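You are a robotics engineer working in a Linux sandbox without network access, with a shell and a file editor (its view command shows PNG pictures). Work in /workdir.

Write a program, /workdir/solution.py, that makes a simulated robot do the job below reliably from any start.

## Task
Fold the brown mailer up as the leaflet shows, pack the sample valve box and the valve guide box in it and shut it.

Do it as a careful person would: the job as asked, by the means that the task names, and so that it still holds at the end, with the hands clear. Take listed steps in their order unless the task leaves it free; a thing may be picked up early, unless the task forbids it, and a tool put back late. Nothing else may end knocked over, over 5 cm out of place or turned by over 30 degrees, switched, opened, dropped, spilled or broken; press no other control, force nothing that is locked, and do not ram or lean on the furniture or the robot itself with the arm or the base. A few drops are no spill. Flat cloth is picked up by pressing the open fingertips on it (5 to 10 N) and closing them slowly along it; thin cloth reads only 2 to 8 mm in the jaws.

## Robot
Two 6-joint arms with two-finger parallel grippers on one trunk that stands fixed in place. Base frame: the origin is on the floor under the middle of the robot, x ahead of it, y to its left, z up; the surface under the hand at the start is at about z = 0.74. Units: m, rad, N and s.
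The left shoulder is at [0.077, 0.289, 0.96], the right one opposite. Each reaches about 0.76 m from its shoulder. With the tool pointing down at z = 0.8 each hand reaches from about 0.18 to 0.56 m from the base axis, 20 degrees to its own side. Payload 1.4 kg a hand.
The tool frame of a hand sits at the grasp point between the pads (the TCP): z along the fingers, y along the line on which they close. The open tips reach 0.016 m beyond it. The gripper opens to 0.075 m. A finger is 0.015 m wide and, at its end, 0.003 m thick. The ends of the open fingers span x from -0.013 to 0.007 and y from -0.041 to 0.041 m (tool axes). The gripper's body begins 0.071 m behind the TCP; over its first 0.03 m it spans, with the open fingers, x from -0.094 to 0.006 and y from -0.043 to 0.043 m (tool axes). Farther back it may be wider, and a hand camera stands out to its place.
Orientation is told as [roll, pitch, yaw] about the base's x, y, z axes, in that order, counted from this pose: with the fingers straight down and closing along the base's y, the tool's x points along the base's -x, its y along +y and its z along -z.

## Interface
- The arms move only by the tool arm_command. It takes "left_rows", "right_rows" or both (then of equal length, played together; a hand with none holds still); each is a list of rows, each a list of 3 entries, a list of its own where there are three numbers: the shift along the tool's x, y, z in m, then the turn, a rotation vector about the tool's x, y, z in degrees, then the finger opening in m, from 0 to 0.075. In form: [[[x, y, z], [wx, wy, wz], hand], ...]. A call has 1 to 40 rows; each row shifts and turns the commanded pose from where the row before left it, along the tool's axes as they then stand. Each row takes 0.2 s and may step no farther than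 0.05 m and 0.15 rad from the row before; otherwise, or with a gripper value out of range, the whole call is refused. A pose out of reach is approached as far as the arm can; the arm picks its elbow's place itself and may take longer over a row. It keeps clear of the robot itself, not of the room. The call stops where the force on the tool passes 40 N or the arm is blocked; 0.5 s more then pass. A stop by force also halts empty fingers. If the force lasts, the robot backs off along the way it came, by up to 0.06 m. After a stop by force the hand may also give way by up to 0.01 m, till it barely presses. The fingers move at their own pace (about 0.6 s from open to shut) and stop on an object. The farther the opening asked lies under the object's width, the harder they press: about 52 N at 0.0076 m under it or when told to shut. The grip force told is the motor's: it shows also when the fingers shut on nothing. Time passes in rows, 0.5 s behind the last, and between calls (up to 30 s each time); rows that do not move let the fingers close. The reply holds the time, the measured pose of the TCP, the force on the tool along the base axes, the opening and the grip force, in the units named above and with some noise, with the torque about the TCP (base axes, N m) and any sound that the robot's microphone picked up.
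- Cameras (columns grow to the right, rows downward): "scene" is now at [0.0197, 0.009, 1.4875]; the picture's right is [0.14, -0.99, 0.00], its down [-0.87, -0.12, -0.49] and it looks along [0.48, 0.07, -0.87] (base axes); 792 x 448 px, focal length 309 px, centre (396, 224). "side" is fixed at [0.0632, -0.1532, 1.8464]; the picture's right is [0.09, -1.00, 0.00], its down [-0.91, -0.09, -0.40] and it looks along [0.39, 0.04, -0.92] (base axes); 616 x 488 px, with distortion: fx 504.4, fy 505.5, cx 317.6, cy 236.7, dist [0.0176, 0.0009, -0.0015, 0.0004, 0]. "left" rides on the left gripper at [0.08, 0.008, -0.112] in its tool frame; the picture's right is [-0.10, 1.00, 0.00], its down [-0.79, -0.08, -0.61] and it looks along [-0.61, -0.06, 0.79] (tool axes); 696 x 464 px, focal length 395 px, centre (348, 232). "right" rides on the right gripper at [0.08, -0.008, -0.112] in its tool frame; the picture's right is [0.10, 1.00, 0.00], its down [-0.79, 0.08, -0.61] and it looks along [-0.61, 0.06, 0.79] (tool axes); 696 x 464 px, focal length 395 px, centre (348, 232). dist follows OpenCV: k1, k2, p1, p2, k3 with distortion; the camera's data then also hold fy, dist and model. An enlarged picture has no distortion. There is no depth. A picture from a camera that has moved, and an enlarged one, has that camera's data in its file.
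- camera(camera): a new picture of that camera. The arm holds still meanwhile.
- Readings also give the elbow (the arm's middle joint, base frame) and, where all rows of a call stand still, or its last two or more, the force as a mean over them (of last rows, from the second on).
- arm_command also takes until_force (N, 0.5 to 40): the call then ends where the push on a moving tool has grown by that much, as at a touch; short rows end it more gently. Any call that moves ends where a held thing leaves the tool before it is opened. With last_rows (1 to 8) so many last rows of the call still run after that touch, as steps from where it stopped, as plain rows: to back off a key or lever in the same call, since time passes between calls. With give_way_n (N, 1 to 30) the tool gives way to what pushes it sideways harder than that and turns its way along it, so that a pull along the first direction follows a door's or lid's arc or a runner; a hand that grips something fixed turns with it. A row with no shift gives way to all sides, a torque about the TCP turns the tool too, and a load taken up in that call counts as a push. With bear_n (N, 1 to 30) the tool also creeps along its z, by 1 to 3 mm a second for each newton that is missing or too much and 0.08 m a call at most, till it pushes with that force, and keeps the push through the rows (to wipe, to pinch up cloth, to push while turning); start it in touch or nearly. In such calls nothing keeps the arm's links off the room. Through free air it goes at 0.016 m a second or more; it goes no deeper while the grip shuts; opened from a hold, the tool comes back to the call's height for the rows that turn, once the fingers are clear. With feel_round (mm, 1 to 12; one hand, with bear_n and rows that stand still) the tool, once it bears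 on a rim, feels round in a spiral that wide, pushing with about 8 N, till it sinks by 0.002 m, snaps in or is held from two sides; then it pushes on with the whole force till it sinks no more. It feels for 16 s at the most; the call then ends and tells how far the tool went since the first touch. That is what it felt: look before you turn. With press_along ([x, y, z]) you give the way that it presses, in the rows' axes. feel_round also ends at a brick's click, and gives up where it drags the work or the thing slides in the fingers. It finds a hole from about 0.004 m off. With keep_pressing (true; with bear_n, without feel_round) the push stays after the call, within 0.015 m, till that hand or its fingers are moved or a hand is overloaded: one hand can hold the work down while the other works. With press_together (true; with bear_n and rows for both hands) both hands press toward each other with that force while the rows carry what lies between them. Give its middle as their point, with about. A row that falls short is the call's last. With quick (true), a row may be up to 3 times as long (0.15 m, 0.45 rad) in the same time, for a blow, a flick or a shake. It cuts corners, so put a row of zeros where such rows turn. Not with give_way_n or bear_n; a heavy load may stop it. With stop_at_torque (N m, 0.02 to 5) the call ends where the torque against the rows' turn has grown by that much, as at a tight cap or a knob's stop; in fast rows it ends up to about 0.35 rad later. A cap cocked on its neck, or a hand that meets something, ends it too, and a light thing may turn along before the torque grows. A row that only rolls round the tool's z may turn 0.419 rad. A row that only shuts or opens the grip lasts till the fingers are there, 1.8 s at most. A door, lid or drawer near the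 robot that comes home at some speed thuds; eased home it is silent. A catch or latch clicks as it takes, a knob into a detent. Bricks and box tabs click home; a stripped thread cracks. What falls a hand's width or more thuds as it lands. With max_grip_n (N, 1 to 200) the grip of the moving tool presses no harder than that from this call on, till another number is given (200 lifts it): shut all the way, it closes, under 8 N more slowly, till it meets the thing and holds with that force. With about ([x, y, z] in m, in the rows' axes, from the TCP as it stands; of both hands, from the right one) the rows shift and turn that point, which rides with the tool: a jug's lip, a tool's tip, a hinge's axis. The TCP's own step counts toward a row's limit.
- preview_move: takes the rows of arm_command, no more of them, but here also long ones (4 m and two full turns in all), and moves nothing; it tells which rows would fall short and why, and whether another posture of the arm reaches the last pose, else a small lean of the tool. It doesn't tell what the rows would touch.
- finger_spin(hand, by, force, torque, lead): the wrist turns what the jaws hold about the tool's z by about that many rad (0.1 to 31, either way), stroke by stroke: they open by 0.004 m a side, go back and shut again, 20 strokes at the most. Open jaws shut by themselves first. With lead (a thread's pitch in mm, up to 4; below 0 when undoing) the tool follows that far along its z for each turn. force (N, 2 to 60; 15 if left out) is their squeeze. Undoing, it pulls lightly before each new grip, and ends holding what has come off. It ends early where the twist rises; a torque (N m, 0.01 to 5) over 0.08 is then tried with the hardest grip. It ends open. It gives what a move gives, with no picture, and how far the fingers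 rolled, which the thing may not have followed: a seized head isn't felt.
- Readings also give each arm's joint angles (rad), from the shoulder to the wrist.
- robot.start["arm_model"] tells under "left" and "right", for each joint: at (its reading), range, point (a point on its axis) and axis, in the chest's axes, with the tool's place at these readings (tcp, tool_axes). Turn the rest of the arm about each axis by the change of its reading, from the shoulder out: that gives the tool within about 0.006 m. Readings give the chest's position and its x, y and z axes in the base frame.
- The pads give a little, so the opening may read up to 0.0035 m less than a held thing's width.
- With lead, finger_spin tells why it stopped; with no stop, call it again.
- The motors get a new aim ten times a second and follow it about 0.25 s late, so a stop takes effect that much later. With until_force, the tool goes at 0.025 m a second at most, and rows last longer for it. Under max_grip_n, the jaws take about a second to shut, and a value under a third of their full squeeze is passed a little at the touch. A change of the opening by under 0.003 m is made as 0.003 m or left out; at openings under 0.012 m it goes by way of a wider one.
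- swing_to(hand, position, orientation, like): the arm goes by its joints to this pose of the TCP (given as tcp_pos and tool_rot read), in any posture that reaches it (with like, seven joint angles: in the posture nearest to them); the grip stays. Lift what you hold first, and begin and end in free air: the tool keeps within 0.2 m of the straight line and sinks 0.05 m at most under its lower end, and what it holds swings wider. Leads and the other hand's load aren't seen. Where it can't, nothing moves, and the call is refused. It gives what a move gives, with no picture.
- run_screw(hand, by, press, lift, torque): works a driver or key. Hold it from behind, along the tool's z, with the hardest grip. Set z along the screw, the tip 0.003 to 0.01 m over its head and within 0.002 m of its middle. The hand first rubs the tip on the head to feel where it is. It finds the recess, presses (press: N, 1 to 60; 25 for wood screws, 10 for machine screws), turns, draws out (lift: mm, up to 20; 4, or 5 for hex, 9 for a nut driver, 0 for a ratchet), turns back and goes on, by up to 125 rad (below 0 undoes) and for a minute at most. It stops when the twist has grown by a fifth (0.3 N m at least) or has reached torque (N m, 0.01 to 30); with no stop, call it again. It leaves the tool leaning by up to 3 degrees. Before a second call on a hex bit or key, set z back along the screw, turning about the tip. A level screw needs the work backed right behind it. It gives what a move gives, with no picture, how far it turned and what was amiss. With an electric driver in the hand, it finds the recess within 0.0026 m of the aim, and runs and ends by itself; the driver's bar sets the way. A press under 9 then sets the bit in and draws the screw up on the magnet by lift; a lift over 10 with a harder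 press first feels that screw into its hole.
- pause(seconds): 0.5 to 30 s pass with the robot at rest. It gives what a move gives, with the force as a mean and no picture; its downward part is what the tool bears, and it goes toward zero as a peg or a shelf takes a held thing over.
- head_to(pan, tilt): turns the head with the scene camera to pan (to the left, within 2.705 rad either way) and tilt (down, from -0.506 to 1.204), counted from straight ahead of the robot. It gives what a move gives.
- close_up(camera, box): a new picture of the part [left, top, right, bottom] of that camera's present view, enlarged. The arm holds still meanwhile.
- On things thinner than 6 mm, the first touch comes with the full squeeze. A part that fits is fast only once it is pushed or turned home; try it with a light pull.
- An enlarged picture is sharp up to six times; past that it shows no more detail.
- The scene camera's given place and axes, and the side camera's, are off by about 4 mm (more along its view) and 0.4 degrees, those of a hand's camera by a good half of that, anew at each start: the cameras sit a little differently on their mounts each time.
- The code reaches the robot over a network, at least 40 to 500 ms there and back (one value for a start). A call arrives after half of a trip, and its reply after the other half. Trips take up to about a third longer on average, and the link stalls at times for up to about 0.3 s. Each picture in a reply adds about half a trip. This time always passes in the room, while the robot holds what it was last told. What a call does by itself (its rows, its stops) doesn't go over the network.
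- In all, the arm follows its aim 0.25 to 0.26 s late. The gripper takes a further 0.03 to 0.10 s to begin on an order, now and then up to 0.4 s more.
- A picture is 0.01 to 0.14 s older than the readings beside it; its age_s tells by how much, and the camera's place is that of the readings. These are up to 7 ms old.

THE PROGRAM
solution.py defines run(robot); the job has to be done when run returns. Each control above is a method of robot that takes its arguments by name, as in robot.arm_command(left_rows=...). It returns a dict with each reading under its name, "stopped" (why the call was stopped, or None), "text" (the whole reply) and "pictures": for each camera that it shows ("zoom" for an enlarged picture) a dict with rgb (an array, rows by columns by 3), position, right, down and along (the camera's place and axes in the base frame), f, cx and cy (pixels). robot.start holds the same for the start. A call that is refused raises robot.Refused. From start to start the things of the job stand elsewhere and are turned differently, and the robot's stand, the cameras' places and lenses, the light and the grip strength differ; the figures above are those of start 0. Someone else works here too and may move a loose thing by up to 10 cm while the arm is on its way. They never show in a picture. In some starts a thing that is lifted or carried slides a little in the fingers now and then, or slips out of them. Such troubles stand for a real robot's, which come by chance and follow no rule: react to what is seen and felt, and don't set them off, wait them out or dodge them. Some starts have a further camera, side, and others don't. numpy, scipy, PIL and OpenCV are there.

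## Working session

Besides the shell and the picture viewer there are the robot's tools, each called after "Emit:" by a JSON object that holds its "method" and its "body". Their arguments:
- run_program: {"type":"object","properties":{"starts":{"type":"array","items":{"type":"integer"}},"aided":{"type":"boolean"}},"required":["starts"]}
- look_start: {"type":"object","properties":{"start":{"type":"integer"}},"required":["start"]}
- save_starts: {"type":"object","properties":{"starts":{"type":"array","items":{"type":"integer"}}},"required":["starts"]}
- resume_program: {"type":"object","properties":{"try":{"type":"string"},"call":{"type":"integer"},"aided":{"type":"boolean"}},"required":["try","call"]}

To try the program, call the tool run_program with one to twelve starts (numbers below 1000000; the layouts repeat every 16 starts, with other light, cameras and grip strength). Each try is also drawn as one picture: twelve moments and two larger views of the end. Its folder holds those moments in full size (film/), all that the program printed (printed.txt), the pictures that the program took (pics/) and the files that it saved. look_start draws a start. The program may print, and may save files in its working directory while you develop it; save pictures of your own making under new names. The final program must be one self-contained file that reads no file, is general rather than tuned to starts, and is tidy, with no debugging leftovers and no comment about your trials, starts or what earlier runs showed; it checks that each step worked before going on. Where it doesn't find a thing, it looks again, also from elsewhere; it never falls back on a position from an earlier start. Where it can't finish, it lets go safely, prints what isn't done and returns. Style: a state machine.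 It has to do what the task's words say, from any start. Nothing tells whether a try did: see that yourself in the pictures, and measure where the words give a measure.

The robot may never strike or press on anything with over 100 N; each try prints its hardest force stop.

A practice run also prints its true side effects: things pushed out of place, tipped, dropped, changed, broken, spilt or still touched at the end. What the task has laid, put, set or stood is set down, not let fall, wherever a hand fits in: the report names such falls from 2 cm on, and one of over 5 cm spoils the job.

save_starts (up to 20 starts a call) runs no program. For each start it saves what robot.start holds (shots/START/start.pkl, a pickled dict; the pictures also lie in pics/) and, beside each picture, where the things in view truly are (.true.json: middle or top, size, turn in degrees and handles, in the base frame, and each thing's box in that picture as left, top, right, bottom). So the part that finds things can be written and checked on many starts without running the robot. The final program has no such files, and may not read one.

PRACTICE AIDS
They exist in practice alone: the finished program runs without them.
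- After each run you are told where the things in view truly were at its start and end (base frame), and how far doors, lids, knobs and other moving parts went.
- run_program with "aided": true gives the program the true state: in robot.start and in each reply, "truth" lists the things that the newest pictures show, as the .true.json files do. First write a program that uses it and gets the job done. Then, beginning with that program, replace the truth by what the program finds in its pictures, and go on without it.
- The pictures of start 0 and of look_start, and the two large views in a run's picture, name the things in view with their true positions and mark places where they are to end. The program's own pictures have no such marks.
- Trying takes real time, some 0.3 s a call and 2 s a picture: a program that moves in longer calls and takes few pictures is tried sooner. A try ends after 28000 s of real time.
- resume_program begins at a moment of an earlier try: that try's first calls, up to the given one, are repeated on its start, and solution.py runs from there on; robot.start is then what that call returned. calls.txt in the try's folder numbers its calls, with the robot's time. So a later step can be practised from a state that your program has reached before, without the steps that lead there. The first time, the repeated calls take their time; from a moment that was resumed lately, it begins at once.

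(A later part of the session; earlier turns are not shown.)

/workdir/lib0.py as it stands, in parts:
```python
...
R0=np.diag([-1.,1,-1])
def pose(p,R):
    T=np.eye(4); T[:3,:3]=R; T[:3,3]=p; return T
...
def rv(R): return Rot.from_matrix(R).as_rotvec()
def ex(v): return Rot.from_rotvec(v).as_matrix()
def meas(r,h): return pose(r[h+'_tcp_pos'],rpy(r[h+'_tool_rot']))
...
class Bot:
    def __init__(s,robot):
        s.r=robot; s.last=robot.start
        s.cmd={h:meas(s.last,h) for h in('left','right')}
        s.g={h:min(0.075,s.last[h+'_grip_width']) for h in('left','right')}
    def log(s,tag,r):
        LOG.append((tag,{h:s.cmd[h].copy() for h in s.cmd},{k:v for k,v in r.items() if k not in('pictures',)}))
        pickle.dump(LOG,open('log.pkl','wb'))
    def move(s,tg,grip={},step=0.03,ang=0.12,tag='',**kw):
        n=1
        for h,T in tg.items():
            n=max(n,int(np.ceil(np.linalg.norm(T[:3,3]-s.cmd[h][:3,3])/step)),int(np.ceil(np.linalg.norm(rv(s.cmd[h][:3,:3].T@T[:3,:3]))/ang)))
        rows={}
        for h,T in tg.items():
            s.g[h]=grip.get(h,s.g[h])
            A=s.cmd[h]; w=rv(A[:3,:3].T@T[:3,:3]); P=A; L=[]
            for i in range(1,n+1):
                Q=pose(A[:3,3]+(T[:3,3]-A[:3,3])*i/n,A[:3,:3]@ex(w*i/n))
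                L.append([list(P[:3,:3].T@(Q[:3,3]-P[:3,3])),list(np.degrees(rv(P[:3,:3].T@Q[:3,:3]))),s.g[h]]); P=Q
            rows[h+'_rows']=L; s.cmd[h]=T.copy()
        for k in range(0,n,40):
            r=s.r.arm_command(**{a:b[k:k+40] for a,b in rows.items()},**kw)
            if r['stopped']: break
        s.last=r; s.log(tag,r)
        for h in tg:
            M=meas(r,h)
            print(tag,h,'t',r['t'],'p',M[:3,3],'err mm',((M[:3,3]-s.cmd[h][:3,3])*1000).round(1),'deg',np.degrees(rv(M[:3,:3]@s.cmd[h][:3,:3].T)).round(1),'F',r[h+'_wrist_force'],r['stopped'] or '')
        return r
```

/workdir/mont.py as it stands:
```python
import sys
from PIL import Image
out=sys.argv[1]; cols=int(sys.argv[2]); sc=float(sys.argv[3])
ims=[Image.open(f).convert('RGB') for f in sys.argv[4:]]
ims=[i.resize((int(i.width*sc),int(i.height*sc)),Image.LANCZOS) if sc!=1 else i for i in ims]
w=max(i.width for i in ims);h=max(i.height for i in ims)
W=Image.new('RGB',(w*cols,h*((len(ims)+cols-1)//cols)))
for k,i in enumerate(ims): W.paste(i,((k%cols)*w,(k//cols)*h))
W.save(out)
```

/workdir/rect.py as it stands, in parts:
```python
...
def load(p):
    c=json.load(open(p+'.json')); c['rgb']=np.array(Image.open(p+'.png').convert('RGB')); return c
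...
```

View /tmp/a.png

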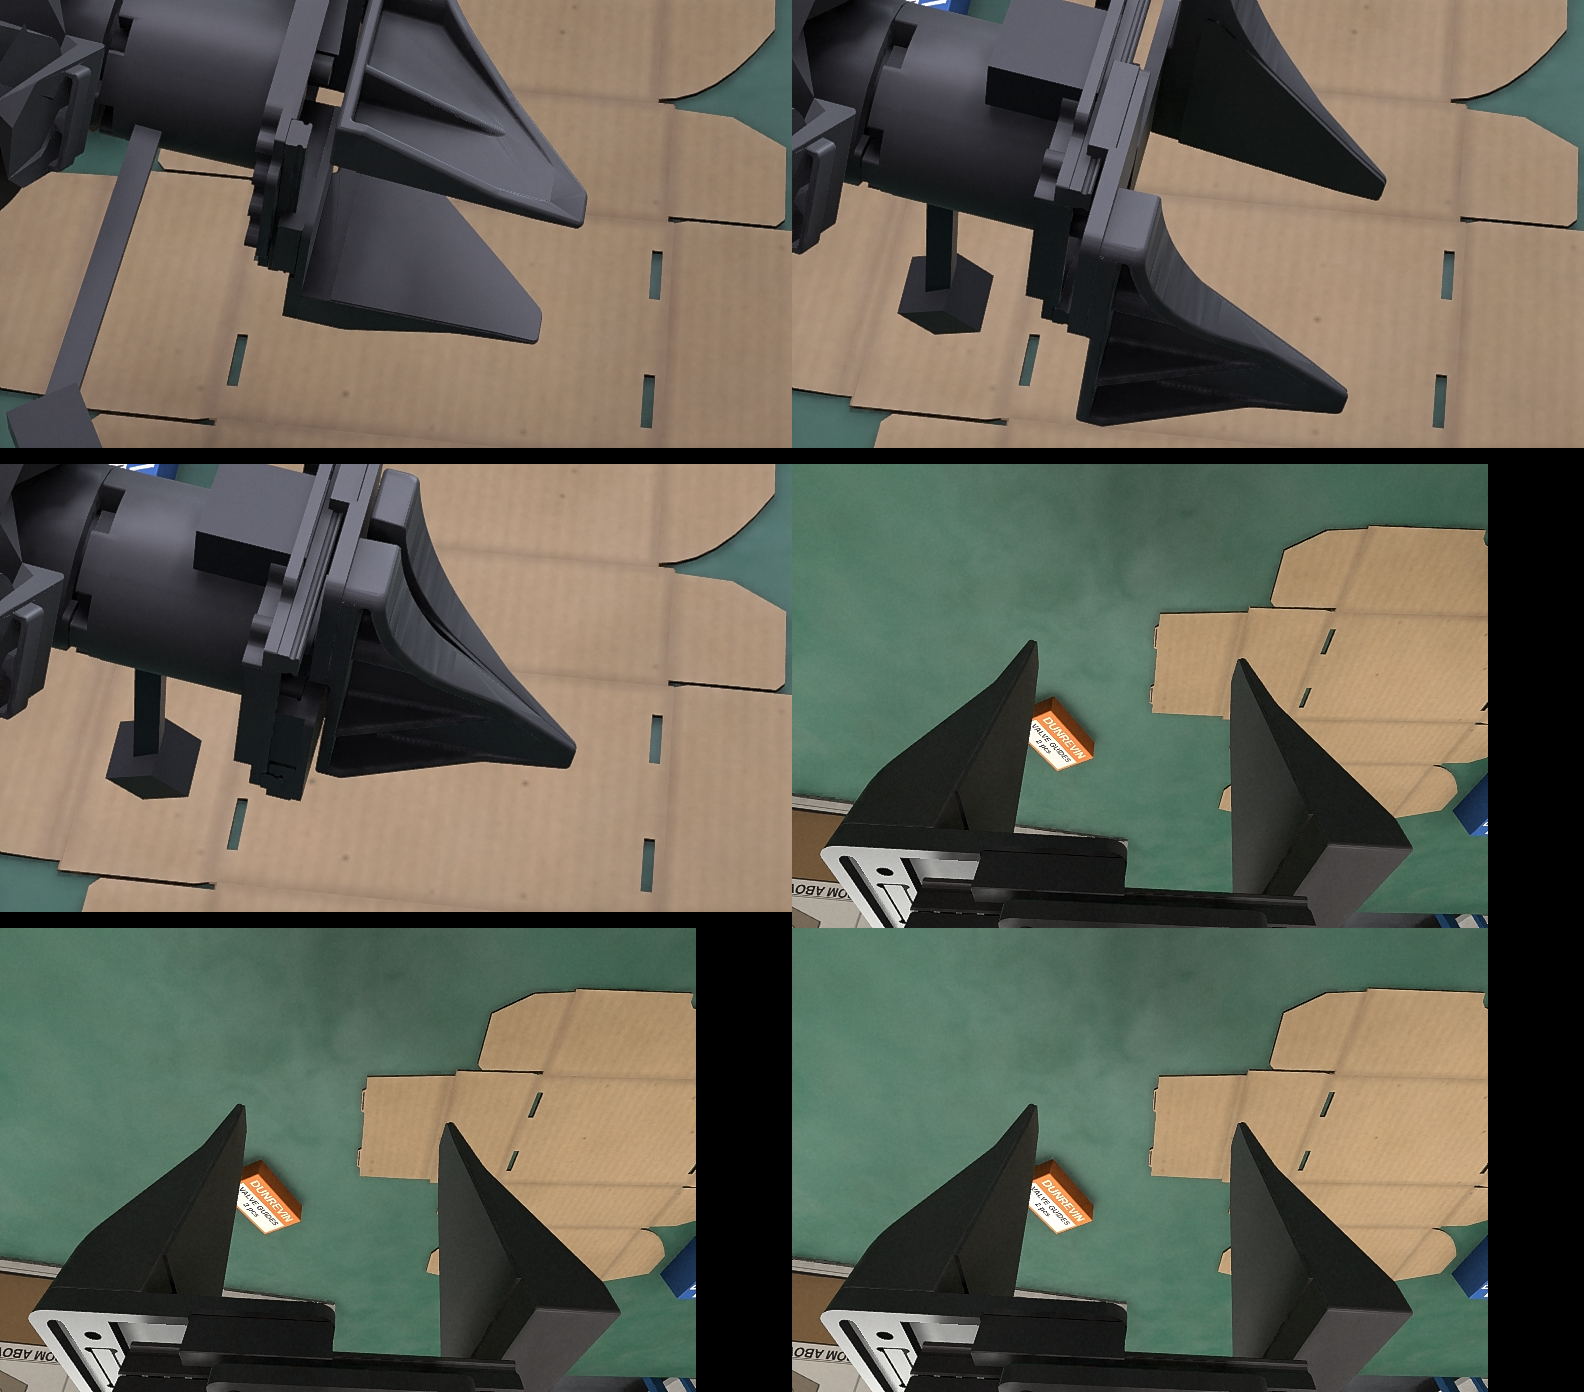

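```bash
cd /workdir; cat >> lib0.py <<'E'
def unit(v): v=np.array(v,float); return v/np.linalg.norm(v)
def axes(z,y):
    z=unit(z); x=unit(np.cross(y,z)); return np.column_stack([x,np.cross(z,x),z])
def zoom_at(robot,cam,c,P,half):
    d=np.array(P)-c['position']; z=d@c['along']; u=c['cx']+c['f']*(d@c['right'])/z; v=c['cy']+c['f']*(d@c['down'])/z; w=c['f']*half/z
    return robot.close_up(camera=cam,box=[int(u-w),int(v-w*0.6),int(u+w),int(v+w*0.6)])
def angs(r):
    o=[]
    for t in r.get('truth',[]):
        if 'now' in t and abs(t['now'])>0.5: o.append('%s=%.0f'%(''.join(w[0] for w in t['name'].split()[2:]).upper(),t['now']))
        if t['name']=='brown mailer': o.append('M%s %s %s'%(t['centre'],t['yaw'],t['tilt']))
    return ' '.join(o)
def mframe(r):
    t=[t for t in r['truth'] if t['name']=='brown mailer'][0]
    return pose([t['centre'][0],t['centre'][1],0.74],ex([0,0,np.radians(t['yaw'])]))
def tip(M,p,z,y):
    R=axes(z,y); return M@pose(np.array(p)/1000-R[:,2]*0.016,R)
E
cat lib0.py > solution.py; cat >> solution.py <<'E'
def run(robot):
    b=Bot(robot); D=np.radians
    sc=robot.start['pictures']['scene']; M=mframe(robot.start)
    zl,yl=[0.6,0,-0.8],[-1,0,0]
    zr,yr=[-0.0,0.3,-1],[0,1,0.3]
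    b.move({'left':tip(M,[-50,10,80],zl,yl),'right':tip(M,[50,-145,80],zr,yr)},grip={'left':0,'right':0},tag='above')
    b.move({'left':tip(M,[-50,10,25],zl,yl),'right':tip(M,[50,-145,25],zr,yr)},tag='near')
    zoom_at(robot,'scene',sc,M[:3,3],0.25)
    for z in (15,10,5,0,-5,-10,-15):
        r=b.move({'left':tip(M,[-50,10,z],zl,yl),'right':tip(M,[50,-145,z],zr,yr)},tag='down%d'%z)
    robot.camera(camera='right'); robot.camera(camera='left')
    zoom_at(robot,'scene',sc,M[:3,3],0.25)
    print(angs(r))
E
```

```text
(no output)
```

Emit:
{"method": "run_program", "body": {"starts": [6], "aided": true}}

```text
start 6: the program ran to its end; ended at 15 s after 13 calls; force stops 0; side effects: none; picture: runs/004_start6/film.png
truly, at the start (base frame, m): brown mailer middle [0.441, 0.103, 0.741], turned -87.0 degrees; sample valve box middle [0.578, 0.282, 0.757], turned -176.0 degrees; brown mailer inside top [0.445, 0.103, 0.743], turned -87.0 degrees; valve guide box middle [0.533, -0.206, 0.75], turned 33.0 degrees; brown mailer left inner wall middle [0.431, 0.297, 0.741], turned to 0.0 degrees (shut 90.0, open 0.0); brown mailer left wall top middle [0.433, 0.263, 0.741], turned to 0.0 degrees (shut 90.0, open 0.0); brown mailer left front ear middle [0.349, 0.213, 0.741], turned to -0.0 degrees (shut 90.0, open 0.0); brown mailer left outer wall middle [0.435, 0.228, 0.741], turned to -0.0 degrees (shut 90.0, open 0.0); brown mailer right inner wall middle [0.452, -0.091, 0.741], turned to 0.0 degrees (shut 90.0, open 0.0)
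truly, at the end (base frame, m): brown mailer middle [0.441, 0.103, 0.741], turned -87.0 degrees; sample valve box middle [0.578, 0.282, 0.757], turned -176.0 degrees; brown mailer inside top [0.445, 0.103, 0.743], turned -87.0 degrees; valve guide box middle [0.533, -0.206, 0.75], turned 33.0 degrees; brown mailer left outer wall middle [0.435, 0.228, 0.741], turned to -0.0 degrees (shut 90.0, open 0.0); brown mailer left wall top middle [0.433, 0.263, 0.741], turned to 0.0 degrees (shut 90.0, open 0.0); brown mailer right front ear middle [0.361, -0.016, 0.741], turned to -0.0 degrees (shut 90.0, open 0.0); brown mailer left inner wall middle [0.431, 0.297, 0.741], turned to 0.0 degrees (shut 90.0, open 0.0); brown mailer left front ear middle [0.349, 0.213, 0.741], turned to -0.0 degrees (shut 90.0, open 0.0); brown mailer left back ear middle [0.522, 0.222, 0.741], turned to 0.0 degrees (shut 90.0, open 0.0); brown mailer front wall middle [0.354, 0.098, 0.741], turned to 0.0 degrees (shut 90.0, open 0.0); brown mailer back wall middle [0.529, 0.108, 0.741], turned to -0.0 degrees (shut 90.0, open 0.0); brown mailer right outer wall middle [0.448, -0.022, 0.741], turned to -0.0 degrees (shut 90.0, open 0.0); brown mailer right wall top middle [0.45, -0.057, 0.741], turned to 0.0 degrees (shut 90.0, open 0.0); brown mailer right inner wall middle [0.452, -0.091, 0.741], turned to 0.0 degrees (shut 90.0, open 0.0); brown mailer left lid wing middle [0.61, 0.217, 0.741], turned to 0.0 degrees (shut 90.0, open 0.0)
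truly, parts that move: brown mailer left inner wall turns from 90 (shut) to 0 (open) degrees: 0 at the start, 0 to 0 on the way, 0 at the end; brown mailer left wall top turns from 90 (shut) to 0 (open) degrees: 0 at the start, 0 to 0 on the way, 0 at the end; brown mailer left front ear turns from 90 (shut) to 0 (open) degrees: -0 at the start, -0 to -0 on the way, -0 at the end; brown mailer left outer wall turns from 90 (shut) to 0 (open) degrees: -0 at the start, -0 to -0 on the way, -0 at the end; brown mailer right inner wall turns from 90 (shut) to 0 (open) degrees: 0 at the start, 0 to 0 on the way, 0 at the end; brown mailer right front ear turns from 90 (shut) to 0 (open) degrees: -0 at the start, -0 to -0 on the way, -0 at the end; brown mailer left back ear turns from 90 (shut) to 0 (open) degrees: 0 at the start, 0 to 0 on the way, 0 at the end; brown mailer front wall turns from 90 (shut) to 0 (open) degrees: 0 at the start, 0 to 0 on the way, 0 at the end
above left t 3.7 p [0.4269 0.2147 0.8499] err mm [-21.   51.7  17.1] deg [ 5.1  0.3 -0.3] F [-3.2, 0.5, 0.3] 
above right t 3.7 p [ 0.2892 -0.0384  0.8533] err mm [ -5.  -83.6  18. ] deg [-2.4  3.1 14.7] F [-1.0, -1.1, 0.1] 
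near left t 5.0 p [0.432  0.2167 0.798 ] err mm [-15.9  53.7  20.2] deg [ 5.1 -0.3 -0.1] F [-1.5, 0.6, 1.0] 
near right t 5.0 p [ 0.2951 -0.0342  0.8035] err mm [  0.9 -79.4  23.2] deg [-1.6  2.2 14.5] F [0.2, 0.1, 1.4] 
down15 left t 6.6 p [0.4312 0.2162 0.7876] err mm [-16.7  53.2  19.8] deg [ 5.1 -0.3 -0.2] F [-0.3, -0.5, 1.1] 
down15 right t 6.6 p [ 0.2919 -0.0351  0.7925] err mm [ -2.3 -80.3  22.2] deg [-1.7  2.3 14.7] F [1.1, 0.2, 1.1] 
down10 left t 7.6 p [0.4316 0.2172 0.7823] err mm [-16.3  54.2  19.5] deg [ 5.1 -0.3 -0.2] F [-0.1, 0.5, 0.7] 
down10 right t 7.6 p [ 0.2916 -0.0358  0.7878] err mm [ -2.6 -81.   22.5] deg [-1.7  2.3 14.7] F [-0.2, -0.2, 0.5] 
down5 left t 8.7 p [0.4321 0.2171 0.7772] err mm [-15.8  54.1  19.4] deg [ 5.1 -0.3 -0.2] F [0.4, -0.3, 0.0] 
down5 right t 8.7 p [ 0.2917 -0.0354  0.7831] err mm [ -2.5 -80.6  22.8] deg [-1.7  2.3 14.7] F [0.5, 0.0, 1.1] 
down0 left t 9.7 p [0.4312 0.2172 0.7717] err mm [-16.7  54.2  18.9] deg [ 5.1 -0.  -0.2] F [-0.4, -0.7, 0.8] 
down0 right t 9.7 p [ 0.2911 -0.0356  0.7794] err mm [ -3.1 -80.8  24.1] deg [-1.7  2.3 14.7] F [0.4, -0.6, 1.0] 
down-5 left t 10.8 p [0.4312 0.2171 0.7658] err mm [-16.7  54.1  18. ] deg [ 5.1 -0.  -0.2] F [-0.7, 1.3, 1.4] 
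down-5 right t 10.8 p [ 0.2909 -0.0357  0.7736] err mm [ -3.3 -80.9  23.3] deg [-1.7  2.3 14.7] F [0.2, -0.4, 1.0] 
down-10 left t 11.8 p [0.4307 0.2175 0.7613] err mm [-17.2  54.5  18.5] deg [ 5.1  0.2 -0.2] F [-0.2, 0.2, 0.5] 
down-10 right t 11.8 p [ 0.291  -0.0357  0.7691] err mm [ -3.2 -80.9  23.8] deg [-1.7  2.3 14.7] F [-0.1, 0.0, 0.3] 
down-15 left t 12.9 p [0.4323 0.2177 0.7574] err mm [-15.6  54.7  19.6] deg [ 5.1 -0.2 -0.2] F [0.5, 1.1, 1.0] 
down-15 right t 12.9 p [ 0.2912 -0.0354  0.7642] err mm [ -3.  -80.6  23.9] deg [-1.7  2.3 14.8] F [0.8, 0.0, 1.1] 
M[0.441, 0.103, 0.741] -87.0 0
```

```bash
cd /workdir; cat > last.sh <<'E'
ls -d /workdir/runs/* | sort | tail -1
E
d=$(sh last.sh); echo $d; head -8 $d/printed.txt; tail -1 $d/calls.txt; python3 mont.py /tmp/a.png 2 0.8 $(ls $d/pics/*.png | tail -4)
```

```text
/workdir/runs/004_start6
above left t 3.7 p [0.4269 0.2147 0.8499] err mm [-21.   51.7  17.1] deg [ 5.1  0.3 -0.3] F [-3.2, 0.5, 0.3] 
above right t 3.7 p [ 0.2892 -0.0384  0.8533] err mm [ -5.  -83.6  18. ] deg [-2.4  3.1 14.7] F [-1.0, -1.1, 0.1] 
near left t 5.0 p [0.432  0.2167 0.798 ] err mm [-15.9  53.7  20.2] deg [ 5.1 -0.3 -0.1] F [-1.5, 0.6, 1.0] 
near right t 5.0 p [ 0.2951 -0.0342  0.8035] err mm [  0.9 -79.4  23.2] deg [-1.6  2.2 14.5] F [0.2, 0.1, 1.4] 
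down15 left t 6.6 p [0.4312 0.2162 0.7876] err mm [-16.7  53.2  19.8] deg [ 5.1 -0.3 -0.2] F [-0.3, -0.5, 1.1] 
down15 right t 6.6 p [ 0.2919 -0.0351  0.7925] err mm [ -2.3 -80.3  22.2] deg [-1.7  2.3 14.7] F [1.1, 0.2, 1.1] 
down10 left t 7.6 p [0.4316 0.2172 0.7823] err mm [-16.3  54.2  19.5] deg [ 5.1 -0.3 -0.2] F [-0.1, 0.5, 0.7] 
down10 right t 7.6 p [ 0.2916 -0.0358  0.7878] err mm [ -2.6 -81.   22.5] deg [-1.7  2.3 14.7] F [-0.2, -0.2, 0.5] 
13 14.4 s close_up
```

View /tmp/a.png

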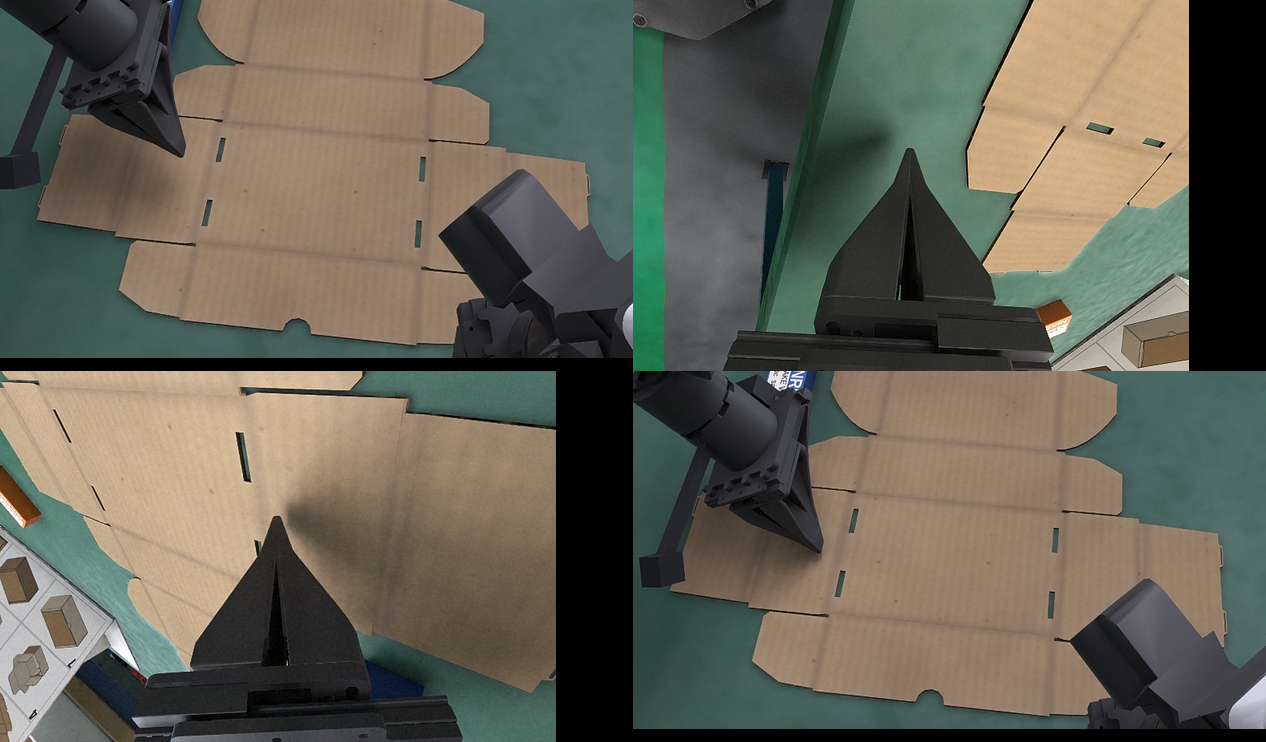

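```bash
cd /workdir; d=$(sh last.sh); python3 -c "
import pickle
L=pickle.load(open('$d/log.pkl','rb'))
print(L[0][2]['text']); print([k for k in L[0][2]])"; python3 mont.py /tmp/a.png 1 1 $(ls $d/film/*.png | tail -1); ls $d/film
```

```text
t: 3.7
left_tcp_pos: [0.4269, 0.2147, 0.8499]
left_tool_rot: [-0.555, 0.0, 0.047]
left_wrist_force: [-3.2, 0.5, 0.3]
left_torque: [0.05, 0.0, -0.01]
left_grip_width: 0.0
left_finger_force: 42.6
left_joint angles: [-0.01, 0.637, 0.0, 1.613, 0.871, 1.018, 0.044]
left_elbow: [0.2371, 0.302, 1.1721]
right_tcp_pos: [0.2892, -0.0384, 0.8533]
right_tool_rot: [0.231, -0.031, -1.26]
right_wrist_force: [-1.0, -1.1, 0.1]
right_torque: [-0.02, 0.01, -0.03]
right_grip_width: 0.0
right_finger_force: 42.4
right_joint angles: [0.805, 0.175, 0.0, 2.182, 0.597, 1.707, 2.049]
right_elbow: [0.106, -0.2532, 1.22]
right hand out of reach, approached as far as the arm can: row 15 (row 15: joint 6 at its end (1 is at the shoulder); short by 0.024 m and 0.07 rad)
left joints allow a turn about the tool's z of: [2.094, -2.094]
right joints allow a turn about the tool's z of: [0.0, -4.189]
chest position: [-0.0001, -0.0, 0.9599]
chest axes: [[1.0, 0.0, 0.0], [0.0, 1.0, 0.0], [0.0, 0.0, 1.0]]
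head pan, tilt: [0.166, 0.852]
['stopped', 'text', 't', 'left_tcp_pos', 'left_tool_rot', 'left_wrist_force', 'left_torque', 'left_grip_width', 'left_finger_force', 'left_joint angles', 'left_elbow', 'right_tcp_pos', 'right_tool_rot', 'right_wrist_force', 'right_torque', 'right_grip_width', 'right_finger_force', 'right_joint angles', 'right_elbow', 'right hand out of reach, approached as far as the arm can', "left joints allow a turn about the tool's z of", "right joints allow a turn about the tool's z of", 'chest position', 'chest axes', 'head pan, tilt', 'truth']
00_0s.png
01_0s.png
02_5s.png
03_5s.png
04_5s.png
05_5s.png
06_11s.png
07_11s.png
08_11s.png
09_11s.png
10_15s.png
11_15s.png
```

View /workdir/runs/004_start6/film.png

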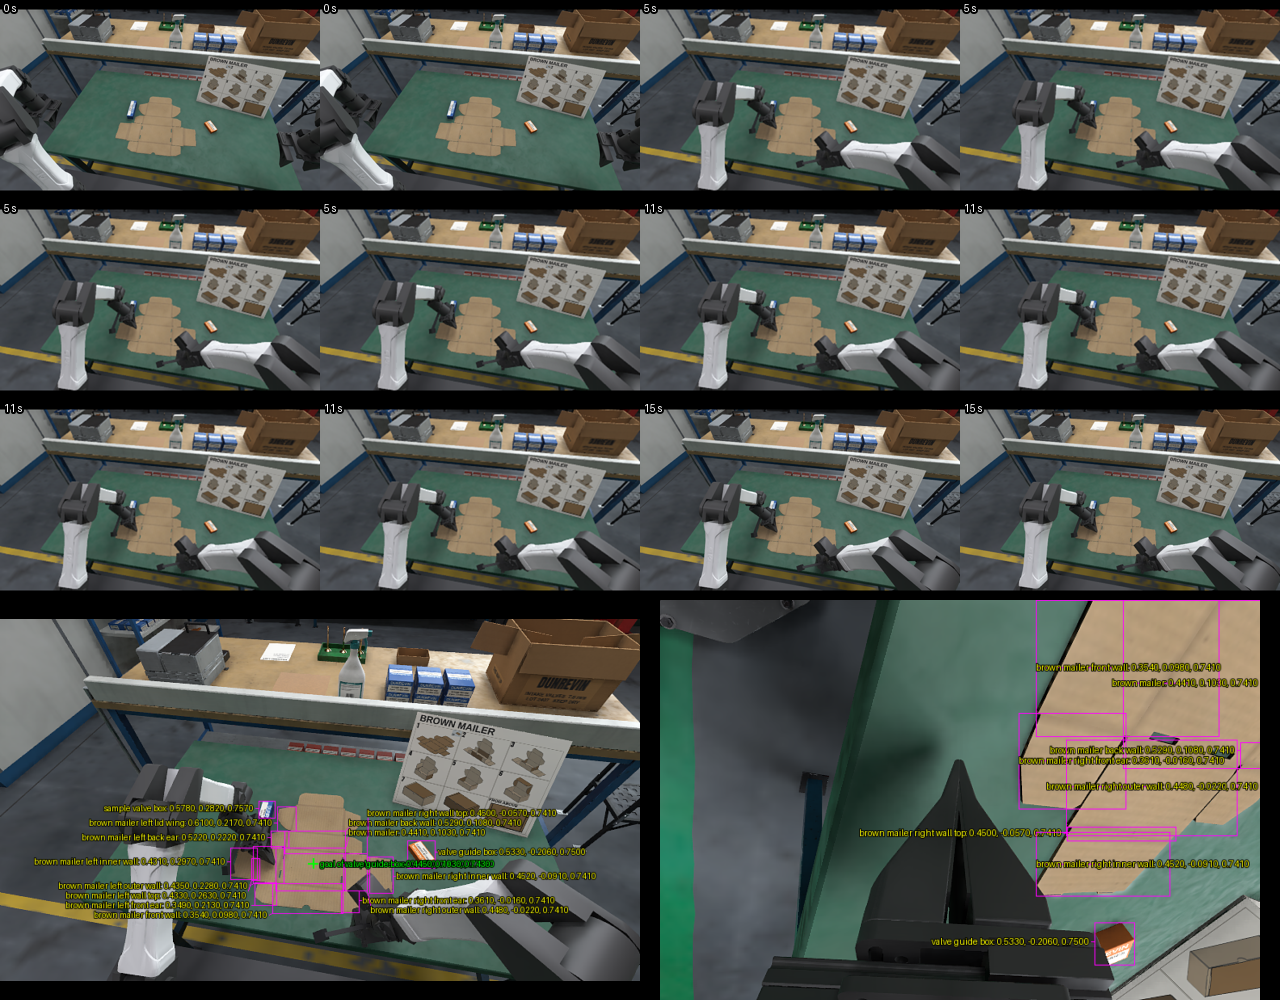

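```bash
cd /workdir; cat > kin.py <<'E'
from lib0 import *
class Kin:
    def __init__(s,m,chest):
        k=[0,1,3,4,5,6]
        s.at=np.array(m['at'])[k]; s.lim=np.array(m['range'])[k]
        s.pt=np.array(m['point'])[k]+chest; s.ax=np.array([unit(m['axis'][i]) for i in k])
        s.T0=pose(np.array(m['tcp'])+chest,Rot.from_matrix(np.array(m['tool_axes']).T).as_matrix())
    def chain(s,q):
        T=np.eye(4); out=[]
        for i in range(6):
            R=ex(s.ax[i]*(q[i]-s.at[i])); T=T@pose(s.pt[i]-R@s.pt[i],R); out.append(T)
        return out
    def fk(s,q): return s.chain(q)[-1]@s.T0
if __name__=='__main__':
    for n in (6,0,3):
        st=pickle.load(open(f'shots/{n}/start.pkl','rb'))
        for h in('left','right'):
            K=Kin(st['arm_model'][h],np.array([0,0,0.96]))
            q=np.array([0,0,np.pi/2,np.pi/2,np.pi/2,0]); C=K.chain(q)
            print(n,h,K.lim.T.round(3).tolist() if n==6 else '')
            for i in range(6): print('  ',(C[i]@np.r_[K.pt[i],1])[:3],C[i][:3,:3]@K.ax[i])
            print(K.fk(q)[:3].round(4).tolist())
    st=pickle.load(open(f'shots/6/start.pkl','rb'))
    for tag,cmd,r in pickle.load(open('runs/003_start6/log.pkl','rb'))[::3]:
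        h='left';K=Kin(st['arm_model'][h],np.array([0,0,0.96]))
        T=K.fk(np.array(r[h+'_joint angles'])[[0,1,3,4,5,6]]); M=meas(r,h)
        print((T[:3,3]-M[:3,3])*1000,np.degrees(rv(T[:3,:3]@M[:3,:3].T)))
E
python3 kin.py | awk 'NR<=24 || NR>48'
```

```text
6 left [[-2.583, -1.536, 0.035, -1.536, 0.035, -2.059], [3.019, 2.059, 3.054, 1.536, 3.107, 2.059]]
   [0.06   0.3    0.9191] [ 0.  0. -1.]
   [0.08   0.2999 0.96  ] [0.0001 1.     0.    ]
   [0.08  0.3   1.224] [0.0001 1.     0.    ]
   [0.325  0.2999 1.284 ] [0.0001 1.     0.    ]
   [0.3645 0.3    1.2099] [1. 0. 0.]
   [0.325  0.3    1.1746] [ 0. -0.  1.]
[[-1.0, 0.0, -0.0, 0.281], [0.0, 1.0, 0.0, 0.3001], [0.0, 0.0, -1.0, 1.0437]]
6 right [[-2.583, -1.536, 0.035, -1.536, 0.035, -2.059], [3.019, 2.059, 3.054, 1.536, 3.107, 2.059]]
   [ 0.06   -0.3     0.9191] [0. 0. 1.]
   [ 0.08 -0.3   0.96] [0.0001 1.     0.    ]
   [ 0.08   -0.2999  1.224 ] [ 0.0001  1.     -0.    ]
   [ 0.325 -0.3    1.284] [ 0.0001  1.     -0.    ]
   [ 0.3645 -0.3001  1.21  ] [-1.      0.0001 -0.0001]
   [ 0.325  -0.3     1.1747] [ 0.0001 -0.0001 -1.    ]
[[-1.0, 0.0, 0.0001, 0.281], [0.0, 1.0, -0.0, -0.3], [-0.0001, -0.0, -1.0, 1.0437]]
0 left 
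   [0.06   0.3    0.9191] [ 0.  0. -1.]
   [0.08 0.3  0.96] [-0.  1. -0.]
   [0.08   0.2999 1.224 ] [-0.  1.  0.]
   [0.3249 0.2999 1.284 ] [-0.  1.  0.]
   [0.3645 0.3    1.21  ] [ 1. -0.  0.]
   [0.325  0.3    1.1747] [ 0. -0.  1.]
[[-1.0, 0.0, -0.0, 0.281], [0.0, 1.0, 0.0, 0.3], [0.0, 0.0, -1.0, 1.0437]]
[-0.1279  0.4188 -0.2361] [0.0728 0.0676 0.114 ]
[-0.7078  0.1763 -0.2661] [-0.0266  0.0873 -0.0011]
[ 0.1617 -0.0347  0.1394] [-0.0805 -0.0666 -0.1137]
[-0.2339  0.3341  0.1093] [0.0032 0.0788 0.1135]
[ 0.2226 -0.3535 -0.0667] [-0.0152  0.0412 -0.0006]
[ 0.008  -0.1088  0.1652] [ 0.0207 -0.0153 -0.0368]
```

```bash
cd /workdir; cat >> lib0.py <<'E'
SIDE={'left':1.,'right':-1.}
QLIM=np.array([[-2.583,-1.536,0.035,-1.536,0.035,-2.059],[3.019,2.059,3.054,1.536,3.107,2.059]])
L1,L2,A2,L3,L4,CR=0.264,np.hypot(0.245,0.06),np.arctan2(0.06,0.245),0.074,0.1663,0.044
def Ry(a): return ex([0,a,0])
def Rz(a): return ex([0,0,a])
def Rx(a): return ex([a,0,0])
def links(h,q):
    s=SIDE[h]; R=Rz(-s*q[0]); p0=np.array([0.06,0.3*s,0.96]); p1=p0+R@[0.02,0,0]
    R=R@Ry(q[1]); p2=p1+R@[0,0,L1]
    R=R@Ry(q[2]-np.pi/2); p3=p2+R@[0.245,0,0.06]
    R=R@Ry(q[3]-np.pi/2); p4=p3+R@[0,0,-L3]; R4=R
    R=R@Rx(s*(q[4]-np.pi/2))@Rz(s*q[5])@R0
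    return [p0,p1,p2,p3,p4],R4,pose(p4+R@[CR,0,L4],R)
def fk(h,q): return links(h,q)[2]
def ik(h,T):
    s=SIDE[h]; R=T[:3,:3]; W=T[:3,3]-R@[CR,0,L4]-[0.06,0.3*s,0.96]
    psi=np.arctan2(W[1],W[0]); R=Rz(-psi)@R@R0
    a,b,c=Rot.from_matrix(R).as_euler('YXZ')
    r=np.hypot(W[0],W[1])-0.02+L3*np.sin(a); z=W[2]+L3*np.cos(a); d=np.hypot(r,z)
    ce=(d*d-L1*L1-L2*L2)/(2*L1*L2)
    if abs(ce)>1: return None
    e=np.arccos(ce); q2=np.arctan2(r,z)-np.arctan2(L2*np.sin(e),L1+L2*ce); q3=e+A2
    q4=(a-q2-q3+np.pi+np.pi)%(2*np.pi)-np.pi
    return np.array([-s*psi,q2,q3,q4,np.pi/2+s*b,s*c])
def margin(h,T):
    q=ik(h,T)
    return -9 if q is None else min((q-QLIM[0]).min(),(QLIM[1]-q).min())
def joints(r,h): return np.array(r[h+'_joint angles'])[[0,1,3,4,5,6]]
E
python3 - <<'E'
import re
s=open('/workdir/lib0.py').read()
s=s.replace("P=Q\n            rows","P=Q\n                if margin(h,Q)<0.01: raise Exception('%s unreachable %s %s'%(tag,h,ik(h,Q)))\n            rows")
s=s.replace("        s.last=r; s.log(tag,r)\n","        s.last=r; s.log(tag,r)\n        for k in r:\n            if 'reach' in k or 'short' in k or 'sound' in k or 'hear' in k: print('!!',k,r[k])\n")
s=s.replace("r['stopped'] or '')","r['stopped'] or '',angs(r))")
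open('/workdir/lib0.py','w').write(s)
E
python3 -c "
from lib0 import *
for f in ('003','004'):
  for tag,cmd,r in pickle.load(open(f'runs/{f}_start6/log.pkl','rb'))[::5]:
    for h in SIDE:
        q=joints(r,h);T=fk(h,q); M=meas(r,h)
        print((T[:3,3]-M[:3,3])*1000,np.degrees(rv(T[:3,:3]@M[:3,:3].T)),abs(ik(h,M)-q).max().round(4))
"
cat > exp.py <<'E'
def run(robot):
    b=Bot(robot); D=np.radians
    sc=robot.start['pictures']['scene']; M=mframe(robot.start)
    zl,yl=[0.6,0,-0.8],[-1,0,0]
    zr,yr=[-0.0,0.3,-1],[-1,0,0]
    b.move({'left':tip(M,[-50,10,80],zl,yl),'right':tip(M,[50,-145,80],zr,yr)},grip={'left':0,'right':0},tag='above')
    b.move({'left':tip(M,[-50,10,25],zl,yl),'right':tip(M,[50,-145,25],zr,yr)},tag='near')
    for z in (10,0,-10,-20):
        r=b.move({'left':tip(M,[-50,10,z],zl,yl),'right':tip(M,[50,-145,z],zr,yr)},tag='down%d'%z)
    robot.camera(camera='right'); robot.camera(camera='left')
    zoom_at(robot,'scene',sc,M[:3,3],0.25)
    print(angs(r))
E
cat lib0.py exp.py > solution.py
```

```text
[-0.0854  0.3379 -0.231 ] [0.0704 0.0676 0.1151] 0.0013
[-0.1606  0.3375  0.2986] [-0.0257 -0.0316  0.1148] 0.002
[-0.6044  0.0035 -0.209 ] [0.0123 0.1516 0.0005] 0.0015
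[-0.1769  0.3452 -0.1813] [0.0235 0.0719 0.1149] 0.0011
[0.1762 0.0084 0.1327] [-0.0522  0.0462 -0.0569] 0.0018
[-0.1769  0.3452 -0.1813] [0.0235 0.0719 0.1149] 0.0011
[ 0.0274 -0.1968  0.3196] [ 0.0216 -0.0136 -0.0367] 0.0033
[ 0.3269 -0.4981 -0.0881] [-0.0351 -0.0409 -0.0015] 0.0012
[-0.2176 -0.0036 -0.2675] [0.0999 0.1492 0.0253] 0.0019
[-0.3557 -0.3436 -0.3267] [-0.1219  0.0762 -0.0371] 0.002
[-0.3365 -0.0187 -0.295 ] [ 0.099  -0.0313 -0.0374] 0.0024
[ 0.2707 -0.0679 -0.1252] [ 0.0023 -0.036  -0.0013] 0.0012
```

Emit:
{"method": "run_program", "body": {"starts": [6], "aided": true}}

```text
start 6: the program ran to its end; ended at 12 s after 9 calls; force stops 0; side effects: sample box is still touched; picture: runs/005_start6/film.png
truly, at the start (base frame, m): brown mailer middle [0.441, 0.103, 0.741], turned -87.0 degrees; sample valve box middle [0.578, 0.282, 0.757], turned -176.0 degrees; brown mailer inside top [0.445, 0.103, 0.743], turned -87.0 degrees; valve guide box middle [0.533, -0.206, 0.75], turned 33.0 degrees; brown mailer left inner wall middle [0.431, 0.297, 0.741], turned to 0.0 degrees (shut 90.0, open 0.0); brown mailer left wall top middle [0.433, 0.263, 0.741], turned to 0.0 degrees (shut 90.0, open 0.0); brown mailer left front ear middle [0.349, 0.213, 0.741], turned to -0.0 degrees (shut 90.0, open 0.0); brown mailer left outer wall middle [0.435, 0.228, 0.741], turned to -0.0 degrees (shut 90.0, open 0.0); brown mailer right inner wall middle [0.452, -0.091, 0.741], turned to 0.0 degrees (shut 90.0, open 0.0)
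truly, at the end (base frame, m): brown mailer middle [0.442, 0.1, 0.741], turned -87.0 degrees; sample valve box middle [0.578, 0.282, 0.757], turned -176.0 degrees; brown mailer inside top [0.446, 0.1, 0.743], turned -87.0 degrees; valve guide box middle [0.533, -0.206, 0.75], turned 33.0 degrees; brown mailer left outer wall middle [0.435, 0.225, 0.742], turned to 0.0 degrees (shut 90.0, open 0.0); brown mailer front wall middle [0.354, 0.095, 0.742], turned to 0.0 degrees (shut 90.0, open 0.0); brown mailer left back ear middle [0.522, 0.219, 0.742], turned to 0.0 degrees (shut 90.0, open 0.0); brown mailer left wall top middle [0.433, 0.259, 0.742], turned to -0.0 degrees (shut 90.0, open 0.0); brown mailer back wall middle [0.53, 0.105, 0.741], turned to 0.0 degrees (shut 90.0, open 0.0); brown mailer left front ear middle [0.349, 0.21, 0.742], turned to 0.0 degrees (shut 90.0, open 0.0); brown mailer right front ear middle [0.362, -0.02, 0.742], turned to 0.0 degrees (shut 90.0, open 0.0); brown mailer left inner wall middle [0.431, 0.294, 0.742], turned to -0.0 degrees (shut 90.0, open 0.0); brown mailer left lid wing middle [0.61, 0.215, 0.742], turned to 0.0 degrees (shut 90.0, open 0.0); brown mailer lid middle [0.616, 0.109, 0.741], turned to -0.0 degrees (shut 90.0, open 0.0); brown mailer right outer wall middle [0.449, -0.025, 0.742], turned to 0.0 degrees (shut 90.0, open 0.0); brown mailer right back ear middle [0.535, -0.01, 0.742], turned to 0.0 degrees (shut 90.0, open 0.0)
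truly, parts that move: brown mailer left inner wall turns from 90 (shut) to 0 (open) degrees: 0 at the start, 0 to 0 on the way, -0 at the end; brown mailer left wall top turns from 90 (shut) to 0 (open) degrees: 0 at the start, 0 to 0 on the way, -0 at the end; brown mailer left front ear turns from 90 (shut) to 0 (open) degrees: -0 at the start, -0 to -0 on the way, 0 at the end; brown mailer left outer wall turns from 90 (shut) to 0 (open) degrees: -0 at the start, -0 to -0 on the way, 0 at the end; brown mailer right inner wall turns from 90 (shut) to 0 (open) degrees: 0 at the start, 0 to 0 on the way, 0 at the end; brown mailer front wall turns from 90 (shut) to 0 (open) degrees: 0 at the start, 0 to 0 on the way, 0 at the end; brown mailer left back ear turns from 90 (shut) to 0 (open) degrees: 0 at the start, 0 to 0 on the way, 0 at the end; brown mailer right front ear turns from 90 (shut) to 0 (open) degrees: -0 at the start, -0 to -0 on the way, 0 at the end
above left t 4.2 p [0.4459 0.1683 0.8367] err mm [-2.   5.3  3.9] deg [ 0.6  0.3 -0.1] F [-2.2, 0.9, 0.7]  M[0.441, 0.103, 0.741] -87.0 0
above right t 4.2 p [0.2918 0.0442 0.8391] err mm [-2.4 -1.   3.8] deg [ 0.6 -0.1  0.1] F [-0.6, -1.3, 0.2]  M[0.441, 0.103, 0.741] -87.0 0
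near left t 5.4 p [0.4526 0.1669 0.7847] err mm [4.7 3.9 6.9] deg [ 0.6 -0.9 -0.1] F [-1.5, 1.2, 1.0]  M[0.441, 0.103, 0.741] -87.0 0
near right t 5.4 p [0.2957 0.0484 0.7866] err mm [1.5 3.2 6.3] deg [ 0.8 -0.2 -0.1] F [0.2, -0.1, 1.0]  M[0.441, 0.103, 0.741] -87.0 0
!! right hand out of reach, approached as far as the arm can row 1 (row 1: the arm would meet the robot's body; short by 0.008 m and 0.0 rad)
down10 left t 6.5 p [0.451  0.1667 0.7685] err mm [3.1 3.7 5.7] deg [ 0.6 -0.5 -0.1] F [-0.2, -0.2, 0.6]  M[0.441, 0.103, 0.741] -87.0 0
down10 right t 6.5 p [0.295  0.0487 0.7792] err mm [ 0.8  3.5 13.9] deg [ 0.8 -0.2  0. ] F [-0.9, 1.0, 0.3]  M[0.441, 0.103, 0.741] -87.0 0
!! right hand out of reach, approached as far as the arm can row 1 (row 1: the arm would meet the robot's body; short by 0.009 m and 0.0 rad)
down0 left t 7.6 p [0.4509 0.1671 0.7588] err mm [3.  4.1 6. ] deg [ 0.6 -0.6 -0.1] F [-0.3, 0.3, -0.1]  M[0.441, 0.103, 0.741] -87.0 0
down0 right t 7.6 p [0.2949 0.0487 0.7792] err mm [ 0.7  3.5 23.9] deg [ 0.8 -0.2  0. ] F [-0.2, 1.1, 0.5]  M[0.441, 0.103, 0.741] -87.0 0
!! right hand out of reach, approached as far as the arm can row 1 (row 1: the arm would meet the robot's body; short by 0.009 m and 0.0 rad)
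down-10 left t 8.7 p [0.451  0.1662 0.7511] err mm [3.1 3.2 8.3] deg [ 0.4 -0.5 -0. ] F [-0.8, 1.2, 2.8]  M[0.441, 0.103, 0.741] -87.0 0
down-10 right t 8.7 p [0.2949 0.0486 0.7791] err mm [ 0.7  3.4 33.8] deg [ 0.8 -0.2  0. ] F [-0.5, 0.2, 0.7]  M[0.441, 0.103, 0.741] -87.0 0
!! right hand out of reach, approached as far as the arm can row 1 (row 1: the arm would meet the robot's body; short by 0.01 m and 0.0 rad)
down-20 left t 9.7 p [0.4515 0.1638 0.7498] err mm [ 3.6  0.8 17. ] deg [-0.8 -0.4 -0. ] F [-2.3, 1.3, 5.6]  M[0.442, 0.1, 0.741] -87.0 0
down-20 right t 9.7 p [0.2949 0.0485 0.779 ] err mm [ 0.7  3.3 43.7] deg [ 0.7 -0.2  0. ] F [-0.5, 0.1, -0.3]  M[0.442, 0.1, 0.741] -87.0 0
M[0.442, 0.1, 0.741] -87.0 0
```

```bash
cd /workdir; d=$(sh last.sh); echo $d; tail -1 $d/calls.txt; python3 mont.py /tmp/a.png 3 0.7 $(ls $d/pics/*.png | tail -3)
```

```text
/workdir/runs/005_start6
9 11.2 s close_up
```

View /tmp/a.png

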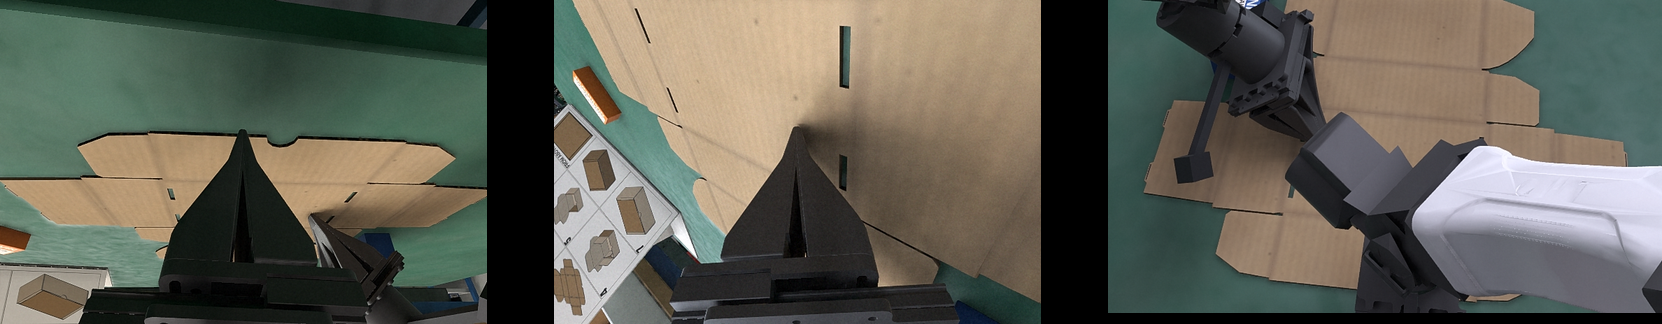

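```bash
cd /workdir; sed -i "s/^def run/def run/" exp.py; python3 - <<'E'
s=open('/workdir/lib0.py').read()
s=s.replace("""            print(tag,h,'t',r['t'],'p',M[:3,3],'err mm',((M[:3,3]-s.cmd[h][:3,3])*1000).round(1),'deg',np.degrees(rv(M[:3,:3]@s.cmd[h][:3,:3].T)).round(1),'F',r[h+'_wrist_force'],r['stopped'] or '',angs(r))
""","""            P(tag,h[0],'e',(s.M[:3,:3].T@(M[:3,3]-s.cmd[h][:3,3])*1000).round(0),'F',(s.M[:3,:3].T@r[h+'_wrist_force']).round(1),r['stopped'] or '',angs(r))
""").replace("LOG=[]\n","LOG=[]\ndef P(*a): print(*a,file=open('out.txt','a'))\n").replace("P=A; L=[]","U=A; L=[]").replace("list(P[:3,:3].T@(Q[:3,3]-P[:3,3])),list(np.degrees(rv(P[:3,:3].T@Q[:3,:3]))),s.g[h]]); P=Q","list(U[:3,:3].T@(Q[:3,3]-U[:3,3])),list(np.degrees(rv(U[:3,:3].T@Q[:3,:3]))),s.g[h]]); U=Q").replace("print('!!'","P('!!'").replace("s.r=robot;","s.r=robot; s.M=np.eye(4);")
s=s.replace("""def tip(M,p,z,y):
    R=axes(z,y); return M@pose(np.array(p)/1000-R[:,2]*0.016,R)""","""def tip(M,p,z,y,off=0):
    R=axes(z,y); return M@pose(np.array(p)/1000-R[:,2]*0.016-R[:,1]*off/1000,R)""")
open('/workdir/lib0.py','w').write(s)
E
cat > exp.py <<'E'
def run(robot):
    b=Bot(robot); D=np.radians
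    sc=robot.start['pictures']['scene']; M=mframe(robot.start); b.M=M
    zl,yl=[0.6,0,-0.8],[-1,0,0]
    zr,yr=[-0.2,0.3,-1],[0,-1,0]
    R=lambda p: tip(M,p,zr,yr,37.5)
    b.move({'left':tip(M,[-65,20,80],zl,yl),'right':R([60,-140,80])},grip={'left':0,'right':0.075},tag='above')
    b.move({'left':tip(M,[-65,20,15],zl,yl),'right':R([60,-140,15])},tag='near')
    for z in (0,-10,-20):
        r=b.move({'left':tip(M,[-65,20,z*1.5],zl,yl),'right':R([60,-140,z*0.7])},tag='down%d'%z)
    robot.camera(camera='right')
    for y in (-130,-120,-115,-110,-105):
        b.move({'right':R([60,y,-14])},tag='y%d'%y)
    robot.camera(camera='right')
    for z in (-8,-2,4,10,16):
        b.move({'right':R([60,-105,z])},tag='z%d'%z)
    robot.camera(camera='right'); robot.camera(camera='left')
    zoom_at(robot,'scene',sc,M[:3,3],0.25)
    zoom_at(robot,'side',robot.start['pictures']['side'],M[:3,3],0.25)
E
cat lib0.py exp.py > solution.py
```

```text
(no output)
```

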